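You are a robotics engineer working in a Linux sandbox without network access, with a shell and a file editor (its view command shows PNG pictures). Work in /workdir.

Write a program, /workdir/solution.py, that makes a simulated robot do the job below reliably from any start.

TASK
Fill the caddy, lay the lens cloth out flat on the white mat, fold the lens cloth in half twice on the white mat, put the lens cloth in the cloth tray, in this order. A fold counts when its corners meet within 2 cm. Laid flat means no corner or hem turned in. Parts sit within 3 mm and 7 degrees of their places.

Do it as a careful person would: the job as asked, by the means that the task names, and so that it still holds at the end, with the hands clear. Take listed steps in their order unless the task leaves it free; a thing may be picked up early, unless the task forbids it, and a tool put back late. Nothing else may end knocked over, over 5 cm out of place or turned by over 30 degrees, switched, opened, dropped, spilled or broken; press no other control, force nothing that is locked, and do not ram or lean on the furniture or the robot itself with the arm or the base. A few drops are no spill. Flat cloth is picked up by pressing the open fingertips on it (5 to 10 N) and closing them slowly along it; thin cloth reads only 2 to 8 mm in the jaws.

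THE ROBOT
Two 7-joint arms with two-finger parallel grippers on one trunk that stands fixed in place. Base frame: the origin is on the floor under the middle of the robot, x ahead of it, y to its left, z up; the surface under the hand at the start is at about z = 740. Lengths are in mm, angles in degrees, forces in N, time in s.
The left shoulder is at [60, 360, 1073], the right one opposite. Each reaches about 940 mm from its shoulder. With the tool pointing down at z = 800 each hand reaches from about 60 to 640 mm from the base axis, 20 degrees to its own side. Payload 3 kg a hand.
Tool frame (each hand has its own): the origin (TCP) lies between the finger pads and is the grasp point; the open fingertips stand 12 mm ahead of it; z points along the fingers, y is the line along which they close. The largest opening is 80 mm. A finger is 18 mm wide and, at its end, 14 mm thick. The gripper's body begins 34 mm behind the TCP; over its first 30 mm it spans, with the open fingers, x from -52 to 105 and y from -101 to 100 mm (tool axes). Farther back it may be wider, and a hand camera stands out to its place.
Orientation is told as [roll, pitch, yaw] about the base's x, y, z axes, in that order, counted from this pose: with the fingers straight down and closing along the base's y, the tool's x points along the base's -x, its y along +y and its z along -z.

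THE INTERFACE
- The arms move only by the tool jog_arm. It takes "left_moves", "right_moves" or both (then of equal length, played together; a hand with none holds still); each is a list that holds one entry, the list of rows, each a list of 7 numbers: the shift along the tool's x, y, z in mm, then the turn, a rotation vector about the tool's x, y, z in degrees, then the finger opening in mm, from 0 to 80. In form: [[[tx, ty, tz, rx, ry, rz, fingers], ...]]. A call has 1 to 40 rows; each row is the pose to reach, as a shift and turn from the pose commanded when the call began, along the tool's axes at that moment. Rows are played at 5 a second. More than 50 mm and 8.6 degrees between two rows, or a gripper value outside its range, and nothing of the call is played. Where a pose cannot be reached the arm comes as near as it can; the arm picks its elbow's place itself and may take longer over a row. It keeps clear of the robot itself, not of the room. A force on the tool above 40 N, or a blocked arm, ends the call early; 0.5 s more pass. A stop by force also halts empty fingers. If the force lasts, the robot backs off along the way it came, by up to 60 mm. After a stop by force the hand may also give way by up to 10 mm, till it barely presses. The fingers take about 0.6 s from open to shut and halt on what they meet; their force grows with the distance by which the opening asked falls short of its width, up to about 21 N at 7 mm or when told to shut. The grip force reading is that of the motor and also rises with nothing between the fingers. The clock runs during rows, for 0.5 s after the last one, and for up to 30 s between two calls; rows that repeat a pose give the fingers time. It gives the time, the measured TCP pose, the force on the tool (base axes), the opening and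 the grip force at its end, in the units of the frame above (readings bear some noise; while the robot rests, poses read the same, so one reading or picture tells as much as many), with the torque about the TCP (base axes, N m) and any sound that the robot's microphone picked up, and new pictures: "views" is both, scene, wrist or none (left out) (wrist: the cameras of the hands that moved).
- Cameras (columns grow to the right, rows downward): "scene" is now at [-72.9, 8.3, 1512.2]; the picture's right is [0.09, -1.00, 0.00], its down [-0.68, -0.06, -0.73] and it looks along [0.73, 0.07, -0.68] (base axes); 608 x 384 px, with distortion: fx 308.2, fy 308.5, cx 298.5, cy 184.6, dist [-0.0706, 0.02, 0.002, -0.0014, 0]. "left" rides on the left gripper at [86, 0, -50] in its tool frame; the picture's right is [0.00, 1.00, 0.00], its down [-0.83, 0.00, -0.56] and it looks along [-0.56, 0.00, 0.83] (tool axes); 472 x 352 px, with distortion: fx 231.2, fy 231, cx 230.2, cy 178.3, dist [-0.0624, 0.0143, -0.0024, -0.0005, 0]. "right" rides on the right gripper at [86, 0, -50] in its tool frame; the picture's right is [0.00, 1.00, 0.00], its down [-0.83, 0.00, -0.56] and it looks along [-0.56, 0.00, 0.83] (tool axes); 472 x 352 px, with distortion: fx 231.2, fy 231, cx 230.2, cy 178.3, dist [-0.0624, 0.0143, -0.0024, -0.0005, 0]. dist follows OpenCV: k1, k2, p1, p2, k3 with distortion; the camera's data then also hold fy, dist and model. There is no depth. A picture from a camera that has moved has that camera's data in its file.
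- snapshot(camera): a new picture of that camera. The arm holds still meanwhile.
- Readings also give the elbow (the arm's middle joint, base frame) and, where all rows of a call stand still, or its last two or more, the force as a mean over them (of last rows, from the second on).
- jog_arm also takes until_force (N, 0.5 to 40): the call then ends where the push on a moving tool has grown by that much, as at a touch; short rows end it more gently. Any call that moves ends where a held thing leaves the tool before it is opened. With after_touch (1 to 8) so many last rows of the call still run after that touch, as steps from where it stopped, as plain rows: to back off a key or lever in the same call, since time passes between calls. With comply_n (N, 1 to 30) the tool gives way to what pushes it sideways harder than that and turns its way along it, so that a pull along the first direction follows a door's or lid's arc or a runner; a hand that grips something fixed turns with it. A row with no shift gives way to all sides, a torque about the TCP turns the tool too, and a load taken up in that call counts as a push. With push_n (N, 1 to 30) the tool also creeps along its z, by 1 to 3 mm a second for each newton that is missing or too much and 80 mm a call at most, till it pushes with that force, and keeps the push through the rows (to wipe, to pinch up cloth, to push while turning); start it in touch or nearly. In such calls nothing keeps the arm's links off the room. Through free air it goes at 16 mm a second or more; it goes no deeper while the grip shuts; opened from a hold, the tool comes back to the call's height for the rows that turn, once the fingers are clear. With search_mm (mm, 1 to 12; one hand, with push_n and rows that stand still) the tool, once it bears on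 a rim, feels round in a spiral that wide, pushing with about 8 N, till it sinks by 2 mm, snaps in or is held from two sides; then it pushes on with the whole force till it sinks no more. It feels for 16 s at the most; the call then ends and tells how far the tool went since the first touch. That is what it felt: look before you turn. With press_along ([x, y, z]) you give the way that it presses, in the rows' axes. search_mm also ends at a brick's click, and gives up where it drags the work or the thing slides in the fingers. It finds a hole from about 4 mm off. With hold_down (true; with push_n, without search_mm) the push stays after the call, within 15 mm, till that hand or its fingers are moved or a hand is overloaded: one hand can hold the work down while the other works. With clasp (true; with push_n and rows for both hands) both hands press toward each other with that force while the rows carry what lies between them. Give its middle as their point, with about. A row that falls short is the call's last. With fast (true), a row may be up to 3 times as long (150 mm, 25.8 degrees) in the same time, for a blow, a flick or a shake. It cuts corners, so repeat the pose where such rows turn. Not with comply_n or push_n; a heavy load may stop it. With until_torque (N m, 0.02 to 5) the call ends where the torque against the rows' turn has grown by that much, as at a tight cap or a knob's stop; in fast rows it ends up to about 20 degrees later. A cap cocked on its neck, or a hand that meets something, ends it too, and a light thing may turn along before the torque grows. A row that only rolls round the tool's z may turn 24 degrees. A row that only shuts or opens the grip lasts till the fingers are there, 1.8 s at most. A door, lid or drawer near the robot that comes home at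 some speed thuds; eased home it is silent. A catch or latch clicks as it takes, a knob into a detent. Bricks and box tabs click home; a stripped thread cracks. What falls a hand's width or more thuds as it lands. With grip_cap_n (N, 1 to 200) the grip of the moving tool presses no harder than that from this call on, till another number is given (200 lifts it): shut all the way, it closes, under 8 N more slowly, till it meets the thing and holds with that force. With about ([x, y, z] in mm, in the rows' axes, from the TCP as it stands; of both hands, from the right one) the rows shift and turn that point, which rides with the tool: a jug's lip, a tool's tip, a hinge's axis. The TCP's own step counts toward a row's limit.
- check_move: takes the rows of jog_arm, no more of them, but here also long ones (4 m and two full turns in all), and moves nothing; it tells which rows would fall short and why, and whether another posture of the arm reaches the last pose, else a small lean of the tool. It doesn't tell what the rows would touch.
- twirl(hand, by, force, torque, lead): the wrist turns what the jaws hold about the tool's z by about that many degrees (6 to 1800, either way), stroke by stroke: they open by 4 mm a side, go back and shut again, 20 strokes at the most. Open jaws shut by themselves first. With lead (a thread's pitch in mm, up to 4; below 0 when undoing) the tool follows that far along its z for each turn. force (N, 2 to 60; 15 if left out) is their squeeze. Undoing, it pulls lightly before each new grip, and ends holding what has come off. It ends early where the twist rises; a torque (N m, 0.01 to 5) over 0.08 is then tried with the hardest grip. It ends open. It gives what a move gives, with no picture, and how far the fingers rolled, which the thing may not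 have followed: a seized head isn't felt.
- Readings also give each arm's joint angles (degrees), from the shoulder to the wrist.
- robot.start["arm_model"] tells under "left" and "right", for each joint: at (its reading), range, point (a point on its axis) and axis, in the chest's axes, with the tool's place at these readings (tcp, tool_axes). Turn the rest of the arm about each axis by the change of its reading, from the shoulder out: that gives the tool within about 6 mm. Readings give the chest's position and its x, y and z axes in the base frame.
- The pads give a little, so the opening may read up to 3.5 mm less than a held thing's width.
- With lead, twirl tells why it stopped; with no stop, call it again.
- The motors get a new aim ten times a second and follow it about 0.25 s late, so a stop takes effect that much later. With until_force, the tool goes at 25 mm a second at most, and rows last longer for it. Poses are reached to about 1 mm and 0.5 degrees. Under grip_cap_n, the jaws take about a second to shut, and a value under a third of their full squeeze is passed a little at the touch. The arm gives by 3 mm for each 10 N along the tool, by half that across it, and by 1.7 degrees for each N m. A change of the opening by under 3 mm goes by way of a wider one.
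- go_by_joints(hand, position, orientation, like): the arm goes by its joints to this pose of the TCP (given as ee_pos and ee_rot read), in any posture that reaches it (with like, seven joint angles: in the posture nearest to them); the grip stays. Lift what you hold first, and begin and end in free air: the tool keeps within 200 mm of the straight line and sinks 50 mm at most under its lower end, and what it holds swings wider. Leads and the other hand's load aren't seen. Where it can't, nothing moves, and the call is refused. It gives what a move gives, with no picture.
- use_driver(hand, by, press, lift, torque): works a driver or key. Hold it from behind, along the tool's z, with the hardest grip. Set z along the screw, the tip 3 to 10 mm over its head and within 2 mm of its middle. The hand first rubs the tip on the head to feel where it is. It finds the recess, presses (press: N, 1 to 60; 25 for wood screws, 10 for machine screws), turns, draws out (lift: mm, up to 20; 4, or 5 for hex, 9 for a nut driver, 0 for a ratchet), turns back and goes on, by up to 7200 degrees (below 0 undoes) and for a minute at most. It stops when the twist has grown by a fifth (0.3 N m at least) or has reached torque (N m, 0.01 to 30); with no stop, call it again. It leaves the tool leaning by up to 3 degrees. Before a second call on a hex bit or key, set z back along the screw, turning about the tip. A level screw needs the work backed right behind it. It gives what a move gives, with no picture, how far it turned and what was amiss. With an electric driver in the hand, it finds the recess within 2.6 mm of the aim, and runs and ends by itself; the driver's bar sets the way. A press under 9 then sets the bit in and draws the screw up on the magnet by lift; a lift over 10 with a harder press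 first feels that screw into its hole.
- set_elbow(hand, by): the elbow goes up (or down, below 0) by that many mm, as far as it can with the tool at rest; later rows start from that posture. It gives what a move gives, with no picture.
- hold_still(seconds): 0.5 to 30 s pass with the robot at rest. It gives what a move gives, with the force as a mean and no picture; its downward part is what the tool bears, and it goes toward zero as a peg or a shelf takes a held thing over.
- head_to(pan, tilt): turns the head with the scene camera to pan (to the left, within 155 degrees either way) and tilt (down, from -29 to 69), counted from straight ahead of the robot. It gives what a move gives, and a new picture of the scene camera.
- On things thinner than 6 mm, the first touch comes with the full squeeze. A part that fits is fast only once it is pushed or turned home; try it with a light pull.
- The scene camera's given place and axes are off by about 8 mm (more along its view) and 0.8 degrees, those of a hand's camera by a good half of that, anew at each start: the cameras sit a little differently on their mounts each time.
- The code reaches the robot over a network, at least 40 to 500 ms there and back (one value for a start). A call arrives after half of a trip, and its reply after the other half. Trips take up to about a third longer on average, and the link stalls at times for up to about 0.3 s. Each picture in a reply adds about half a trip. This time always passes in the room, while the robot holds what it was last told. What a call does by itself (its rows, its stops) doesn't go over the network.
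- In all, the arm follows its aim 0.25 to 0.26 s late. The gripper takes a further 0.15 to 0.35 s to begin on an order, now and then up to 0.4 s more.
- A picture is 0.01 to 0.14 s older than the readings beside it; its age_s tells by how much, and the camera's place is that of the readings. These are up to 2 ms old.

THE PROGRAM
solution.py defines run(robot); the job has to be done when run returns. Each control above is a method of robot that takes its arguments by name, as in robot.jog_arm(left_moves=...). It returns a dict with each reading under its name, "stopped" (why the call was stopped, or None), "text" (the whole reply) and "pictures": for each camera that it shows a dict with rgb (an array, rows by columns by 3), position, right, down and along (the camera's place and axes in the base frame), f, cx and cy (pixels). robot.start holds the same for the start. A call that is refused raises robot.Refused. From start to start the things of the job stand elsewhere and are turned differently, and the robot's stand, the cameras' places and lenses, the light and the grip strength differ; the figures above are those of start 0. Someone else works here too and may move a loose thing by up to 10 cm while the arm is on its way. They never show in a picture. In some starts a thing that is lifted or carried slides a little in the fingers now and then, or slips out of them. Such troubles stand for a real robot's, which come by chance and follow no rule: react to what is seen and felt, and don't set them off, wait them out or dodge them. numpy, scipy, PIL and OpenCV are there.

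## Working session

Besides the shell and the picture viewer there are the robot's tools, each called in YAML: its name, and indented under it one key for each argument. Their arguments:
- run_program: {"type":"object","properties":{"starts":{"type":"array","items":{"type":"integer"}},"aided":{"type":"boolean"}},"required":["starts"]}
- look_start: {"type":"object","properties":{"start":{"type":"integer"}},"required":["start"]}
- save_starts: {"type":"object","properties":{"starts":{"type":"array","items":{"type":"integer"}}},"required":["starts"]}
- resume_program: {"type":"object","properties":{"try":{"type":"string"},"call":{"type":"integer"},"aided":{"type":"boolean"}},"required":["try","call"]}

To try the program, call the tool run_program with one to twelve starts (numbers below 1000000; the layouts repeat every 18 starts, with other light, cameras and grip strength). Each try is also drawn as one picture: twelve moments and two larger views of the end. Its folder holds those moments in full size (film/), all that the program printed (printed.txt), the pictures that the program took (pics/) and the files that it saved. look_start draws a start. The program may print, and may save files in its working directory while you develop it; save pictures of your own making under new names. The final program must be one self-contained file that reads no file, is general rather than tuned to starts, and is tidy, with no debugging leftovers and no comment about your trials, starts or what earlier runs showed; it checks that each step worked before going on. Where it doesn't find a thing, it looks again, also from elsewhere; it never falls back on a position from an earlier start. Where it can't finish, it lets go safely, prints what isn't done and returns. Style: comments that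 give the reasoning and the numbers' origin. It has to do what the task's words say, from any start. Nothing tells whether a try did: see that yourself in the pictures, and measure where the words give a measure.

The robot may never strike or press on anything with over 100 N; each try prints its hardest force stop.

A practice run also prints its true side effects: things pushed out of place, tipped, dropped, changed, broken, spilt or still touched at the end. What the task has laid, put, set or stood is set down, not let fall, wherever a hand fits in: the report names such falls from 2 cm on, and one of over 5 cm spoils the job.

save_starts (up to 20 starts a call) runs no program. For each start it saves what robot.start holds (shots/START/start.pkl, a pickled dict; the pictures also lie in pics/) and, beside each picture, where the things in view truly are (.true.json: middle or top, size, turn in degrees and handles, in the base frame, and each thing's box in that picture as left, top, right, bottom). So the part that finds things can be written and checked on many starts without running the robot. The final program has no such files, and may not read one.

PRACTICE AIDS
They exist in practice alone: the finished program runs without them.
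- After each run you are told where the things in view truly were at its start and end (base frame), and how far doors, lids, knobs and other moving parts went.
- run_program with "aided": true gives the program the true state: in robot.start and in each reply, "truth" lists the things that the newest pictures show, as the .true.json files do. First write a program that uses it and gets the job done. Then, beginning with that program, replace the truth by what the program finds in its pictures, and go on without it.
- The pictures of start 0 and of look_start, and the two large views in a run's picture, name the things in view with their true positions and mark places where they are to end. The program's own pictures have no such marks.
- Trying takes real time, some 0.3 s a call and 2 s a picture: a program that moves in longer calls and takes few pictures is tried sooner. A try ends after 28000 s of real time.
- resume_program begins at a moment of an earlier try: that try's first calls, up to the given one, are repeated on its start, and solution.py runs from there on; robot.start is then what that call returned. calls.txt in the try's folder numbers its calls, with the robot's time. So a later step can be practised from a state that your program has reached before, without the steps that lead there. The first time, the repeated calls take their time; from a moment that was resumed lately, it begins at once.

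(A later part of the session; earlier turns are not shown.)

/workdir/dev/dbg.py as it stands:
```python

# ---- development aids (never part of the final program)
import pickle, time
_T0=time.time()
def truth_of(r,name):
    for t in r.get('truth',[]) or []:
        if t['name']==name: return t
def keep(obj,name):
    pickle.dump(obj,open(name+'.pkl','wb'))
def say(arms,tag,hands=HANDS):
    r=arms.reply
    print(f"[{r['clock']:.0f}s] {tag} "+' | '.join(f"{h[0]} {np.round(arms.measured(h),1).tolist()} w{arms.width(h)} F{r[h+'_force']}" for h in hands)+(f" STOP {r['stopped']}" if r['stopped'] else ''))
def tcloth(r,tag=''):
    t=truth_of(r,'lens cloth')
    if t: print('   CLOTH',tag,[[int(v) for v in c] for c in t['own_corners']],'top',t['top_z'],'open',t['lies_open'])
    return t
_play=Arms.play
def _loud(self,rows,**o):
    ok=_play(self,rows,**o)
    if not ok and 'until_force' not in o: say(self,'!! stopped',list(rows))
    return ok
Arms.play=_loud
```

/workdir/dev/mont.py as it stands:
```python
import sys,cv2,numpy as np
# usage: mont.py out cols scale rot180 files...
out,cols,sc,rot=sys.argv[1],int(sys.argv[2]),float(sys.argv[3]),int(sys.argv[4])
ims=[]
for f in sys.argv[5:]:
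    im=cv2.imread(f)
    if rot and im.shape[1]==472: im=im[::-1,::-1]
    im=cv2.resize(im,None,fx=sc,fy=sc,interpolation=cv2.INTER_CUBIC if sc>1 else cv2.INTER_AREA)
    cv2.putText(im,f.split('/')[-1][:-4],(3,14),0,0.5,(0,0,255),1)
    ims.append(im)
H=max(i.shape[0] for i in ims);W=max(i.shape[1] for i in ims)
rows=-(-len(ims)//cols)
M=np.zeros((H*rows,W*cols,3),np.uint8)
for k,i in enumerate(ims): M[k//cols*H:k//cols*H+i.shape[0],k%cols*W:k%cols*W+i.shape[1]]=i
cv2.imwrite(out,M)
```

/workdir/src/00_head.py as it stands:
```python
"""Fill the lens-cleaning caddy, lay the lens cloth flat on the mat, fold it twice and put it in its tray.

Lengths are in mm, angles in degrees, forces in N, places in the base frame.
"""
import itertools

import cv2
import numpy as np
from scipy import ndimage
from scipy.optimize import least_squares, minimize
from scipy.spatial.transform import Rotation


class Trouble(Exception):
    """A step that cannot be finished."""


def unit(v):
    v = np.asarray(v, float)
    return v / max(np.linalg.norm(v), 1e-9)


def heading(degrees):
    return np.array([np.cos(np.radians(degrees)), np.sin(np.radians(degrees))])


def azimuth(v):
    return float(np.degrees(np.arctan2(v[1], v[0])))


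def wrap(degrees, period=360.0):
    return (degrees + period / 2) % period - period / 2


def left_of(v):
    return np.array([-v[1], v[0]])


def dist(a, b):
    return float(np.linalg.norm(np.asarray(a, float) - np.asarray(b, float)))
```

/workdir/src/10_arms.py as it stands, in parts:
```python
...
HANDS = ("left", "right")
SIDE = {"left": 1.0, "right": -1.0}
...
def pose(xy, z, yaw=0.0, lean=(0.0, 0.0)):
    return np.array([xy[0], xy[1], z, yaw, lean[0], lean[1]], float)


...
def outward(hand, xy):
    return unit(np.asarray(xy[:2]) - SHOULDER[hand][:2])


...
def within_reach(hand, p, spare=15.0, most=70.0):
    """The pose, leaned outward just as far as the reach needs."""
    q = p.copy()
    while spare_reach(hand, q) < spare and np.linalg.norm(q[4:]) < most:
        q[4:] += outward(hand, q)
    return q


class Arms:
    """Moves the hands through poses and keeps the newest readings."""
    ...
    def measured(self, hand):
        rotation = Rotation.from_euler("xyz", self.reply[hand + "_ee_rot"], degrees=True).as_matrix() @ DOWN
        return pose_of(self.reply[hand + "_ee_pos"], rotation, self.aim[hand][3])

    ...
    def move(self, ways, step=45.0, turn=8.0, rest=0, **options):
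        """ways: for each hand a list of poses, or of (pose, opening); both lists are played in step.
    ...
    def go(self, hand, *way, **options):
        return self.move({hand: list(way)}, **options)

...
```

resume_program:
  try: "007_start0"
  call: 61
  aided: true

```text
start 0: the program ran to its end; ended at 136 s after 38 calls; force stops 0; side effects: none; picture: runs/014_start0/film.png
truly, at the start (base frame, mm): air blower middle [728.0, 377.0, 794.0], turned 11.0 degrees; fluid bottle middle [697.0, 539.0, 782.0], turned 88.0 degrees; swab tube middle [704.0, 437.0, 780.0], turned -103.0 degrees; dust brush middle [677.0, 316.0, 773.0], turned 123.0 degrees; tissue pack middle [609.0, 508.0, 770.0], turned -55.0 degrees; lens cloth middle [636.0, -218.0, 760.0], its own corners [[706.0, -206.0, 741.0], [669.0, -293.0, 753.0], [651.0, -304.0, 744.0], [641.0, -154.0, 741.0]], 22% lying open; white mat top [740.0, 100.0, 742.0], turned -90.0 degrees; clean tray top [850.0, -239.0, 744.0], turned -83.0 degrees; cloth tray middle [850.0, -239.0, 750.0], turned -83.0 degrees
truly, at the end (base frame, mm): air blower middle [728.0, 377.0, 794.0], turned 11.0 degrees; fluid bottle middle [697.0, 539.0, 782.0], turned 88.0 degrees; swab tube middle [704.0, 437.0, 780.0], turned -103.0 degrees; dust brush middle [677.0, 316.0, 773.0], turned 123.0 degrees; tissue pack middle [609.0, 508.0, 770.0], turned -55.0 degrees; lens cloth middle [636.0, 89.0, 750.0], its own corners [[629.0, 263.0, 743.0], [725.0, 93.0, 743.0], [648.0, -83.0, 742.0], [712.0, 66.0, 743.0]], 40% lying open; white mat top [740.0, 100.0, 742.0], turned -90.0 degrees; cloth tray middle [850.0, -239.0, 750.0], turned -83.0 degrees; caddy middle [810.0, 415.0, 752.0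], turned -90.0 degrees; leaflet middle [1070.0, 106.0, 873.0], turned -85.0 degrees
[90s] roll 2.5 F5 z0 756.4 dt 5.2 r [663.1, 64.5, 755.9, 47.2, -1.8, 2.1] w4.3 F[-0.9, 2.3, 5.5]
   CLOTH  [[599, 288, 741], [735, 127, 743], [587, -87, 741], [723, 89, 745]] top 766.0 open 0.42
[91s] lifted r [664.3, 59.3, 798.1, 47.1, -1.8, 1.8] w4.3 F[0.6, 0.1, 0.0]
   CLOTH  [[611, 278, 741], [714, 93, 743], [620, -87, 741], [725, 80, 790]] top 803.0 open 0.39
   CLOTH after [[611, 278, 741], [727, 98, 743], [619, -87, 741], [720, 98, 761]] top 770.0 open 0.41
[110s] roll 0 F10 z0 756.0 dt 4.3 r [625.6, 4.9, 755.8, 47.3, 0.2, 0.5] w12.6 F[-0.3, 1.8, 8.0]
   CLOTH  [[620, 264, 743], [727, 98, 743], [623, -88, 741], [727, 95, 759]] top 770.0 open 0.39
[112s] lifted r [623.1, 3.6, 795.9, 46.8, -0.2, -0.5] w12.7 F[0.8, 0.8, 0.0]
   CLOTH  [[619, 265, 743], [727, 98, 743], [623, -89, 742], [726, 65, 745]] top 809.0 open 0.41
   CLOTH after [[619, 266, 743], [727, 98, 743], [619, -90, 741], [727, 67, 743]] top 766.0 open 0.44
[127s] roll 5 F5 z0 758.1 dt 6.4 r [664.4, 61.7, 756.1, 47.1, -3.7, 3.4] w3.3 F[0.7, -0.7, 5.6]
   CLOTH  [[620, 267, 743], [730, 102, 743], [619, -91, 741], [708, 67, 744]] top 768.0 open 0.41
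[128s] lifted r [662.0, 60.7, 799.5, 47.0, -3.7, 3.4] w3.1 F[-0.8, -0.1, -0.2]
   CLOTH  [[629, 263, 743], [707, 87, 757], [647, -83, 742], [704, 62, 786]] top 811.0 open 0.38
   CLOTH after [[629, 263, 743], [725, 93, 743], [648, -83, 742], [712, 66, 743]] top 775.0 open 0.4
184.56291031837463
```

```bash
cd /workdir; python3 dev/mont.py tmp/a.png 4 1 1 $(ls runs/014_start0/pics/*.png | tail -12)
```

```text
(no output)
```

View /workdir/tmp/a.png

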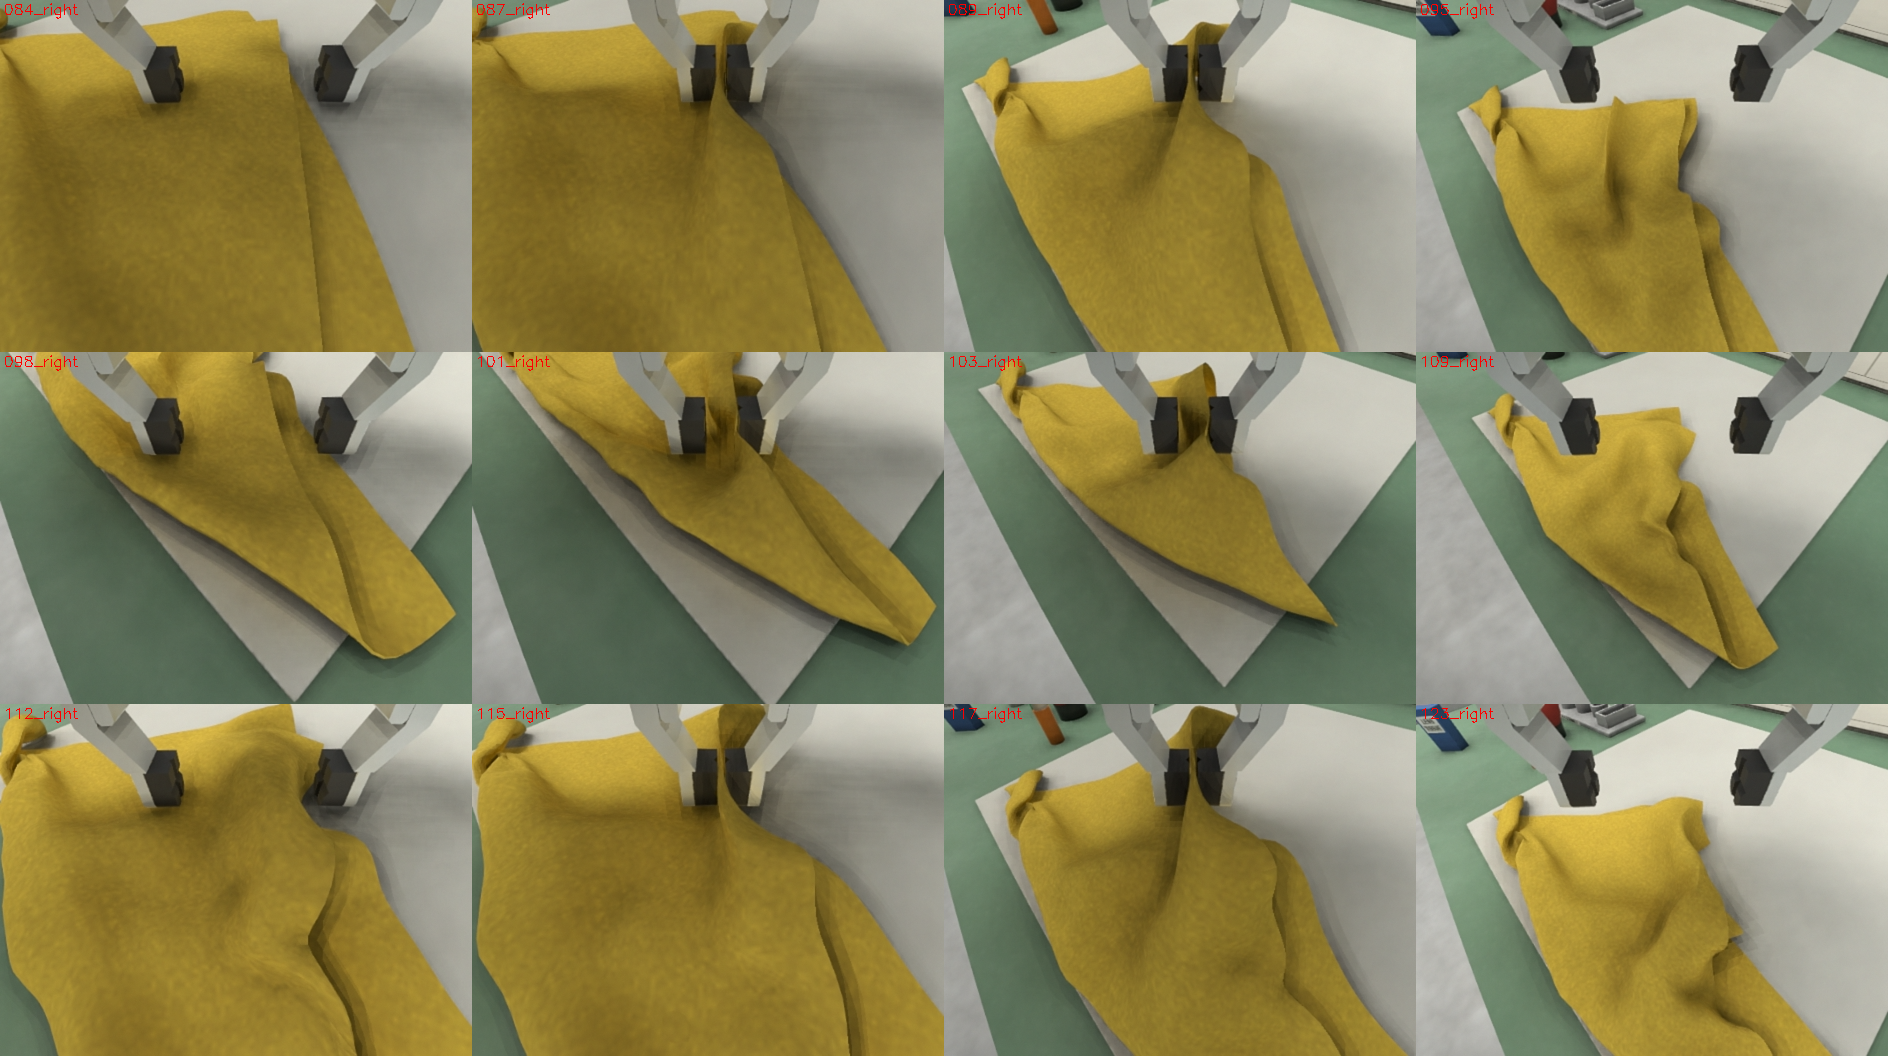

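```bash
cd /workdir; cat > dev/e2.py <<'EOF'

def run(robot):
    A=Arms(robot); out={}
    def snap(c,name):
        r=robot.snapshot(camera=c); out[name]=(c,r['pictures'][c],r.get('truth'),A.measured(c) if c!='scene' else None); return r
    A.move({h:[(pose((400,650*SIDE[h]),1050),80)] for h in HANDS})
    r=snap('scene','scene')
    M=np.array(truth_of(r,'white mat')['top'][:2])
    P={t['name']:t for t in r['truth']}
    def az(h,xy): return azimuth(outward(h,xy))
    l1=pose((660,M[1]+190),970,-90); r1=pose((660,M[1]-190),970,90)
    l2=pose((600,M[1]+200),1000,0); r2=pose((600,M[1]-240),1000,0)
    l3=pose((690,M[1]+40),960,0); l3[3]=az('left',l3)+75; r3=pose((450,-650),1050,0)
    for i,(l,r) in enumerate(((l1,r1),(l2,r2),(l3,r3))):
        A.move({'left':[within_reach('left',l)],'right':[within_reach('right',r)]},rest=2)
        say(A,f'v{i}')
        snap('left',f'l{i}')
        if i<2: snap('right',f'r{i}')
    K=M+[70,315]
    A.go('left',within_reach('left',pose(K-[45,0],905,0)),rest=2); say(A,'k0',['left']); snap('left','k0')
    A.go('left',pose(K-[100,0],905,0,(-0,0)),rest=2); snap('left','k1')
    A.go('left',within_reach('left',pose(K+[-10,40],905,-90)),rest=2); say(A,'k2',['left']); snap('left','k2')
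    for n,yaw in zip(('air blower','fluid bottle','swab tube','dust brush','tissue pack'),(-90,-60,-30,0,0)):
        if n not in P: continue
        g=within_reach('left',pose(P[n]['centre'],885,yaw))
        A.go('left',g,rest=2); print(n,np.round(A.measured('left')-g,1)); snap('left',n)
    keep(out,'data')
    print(time.time()-_T0)
EOF
cat src/00_head.py src/10_arms.py dev/dbg.py dev/e2.py > solution.py; python3 -c "import solution"
```

```text
(no output)
```

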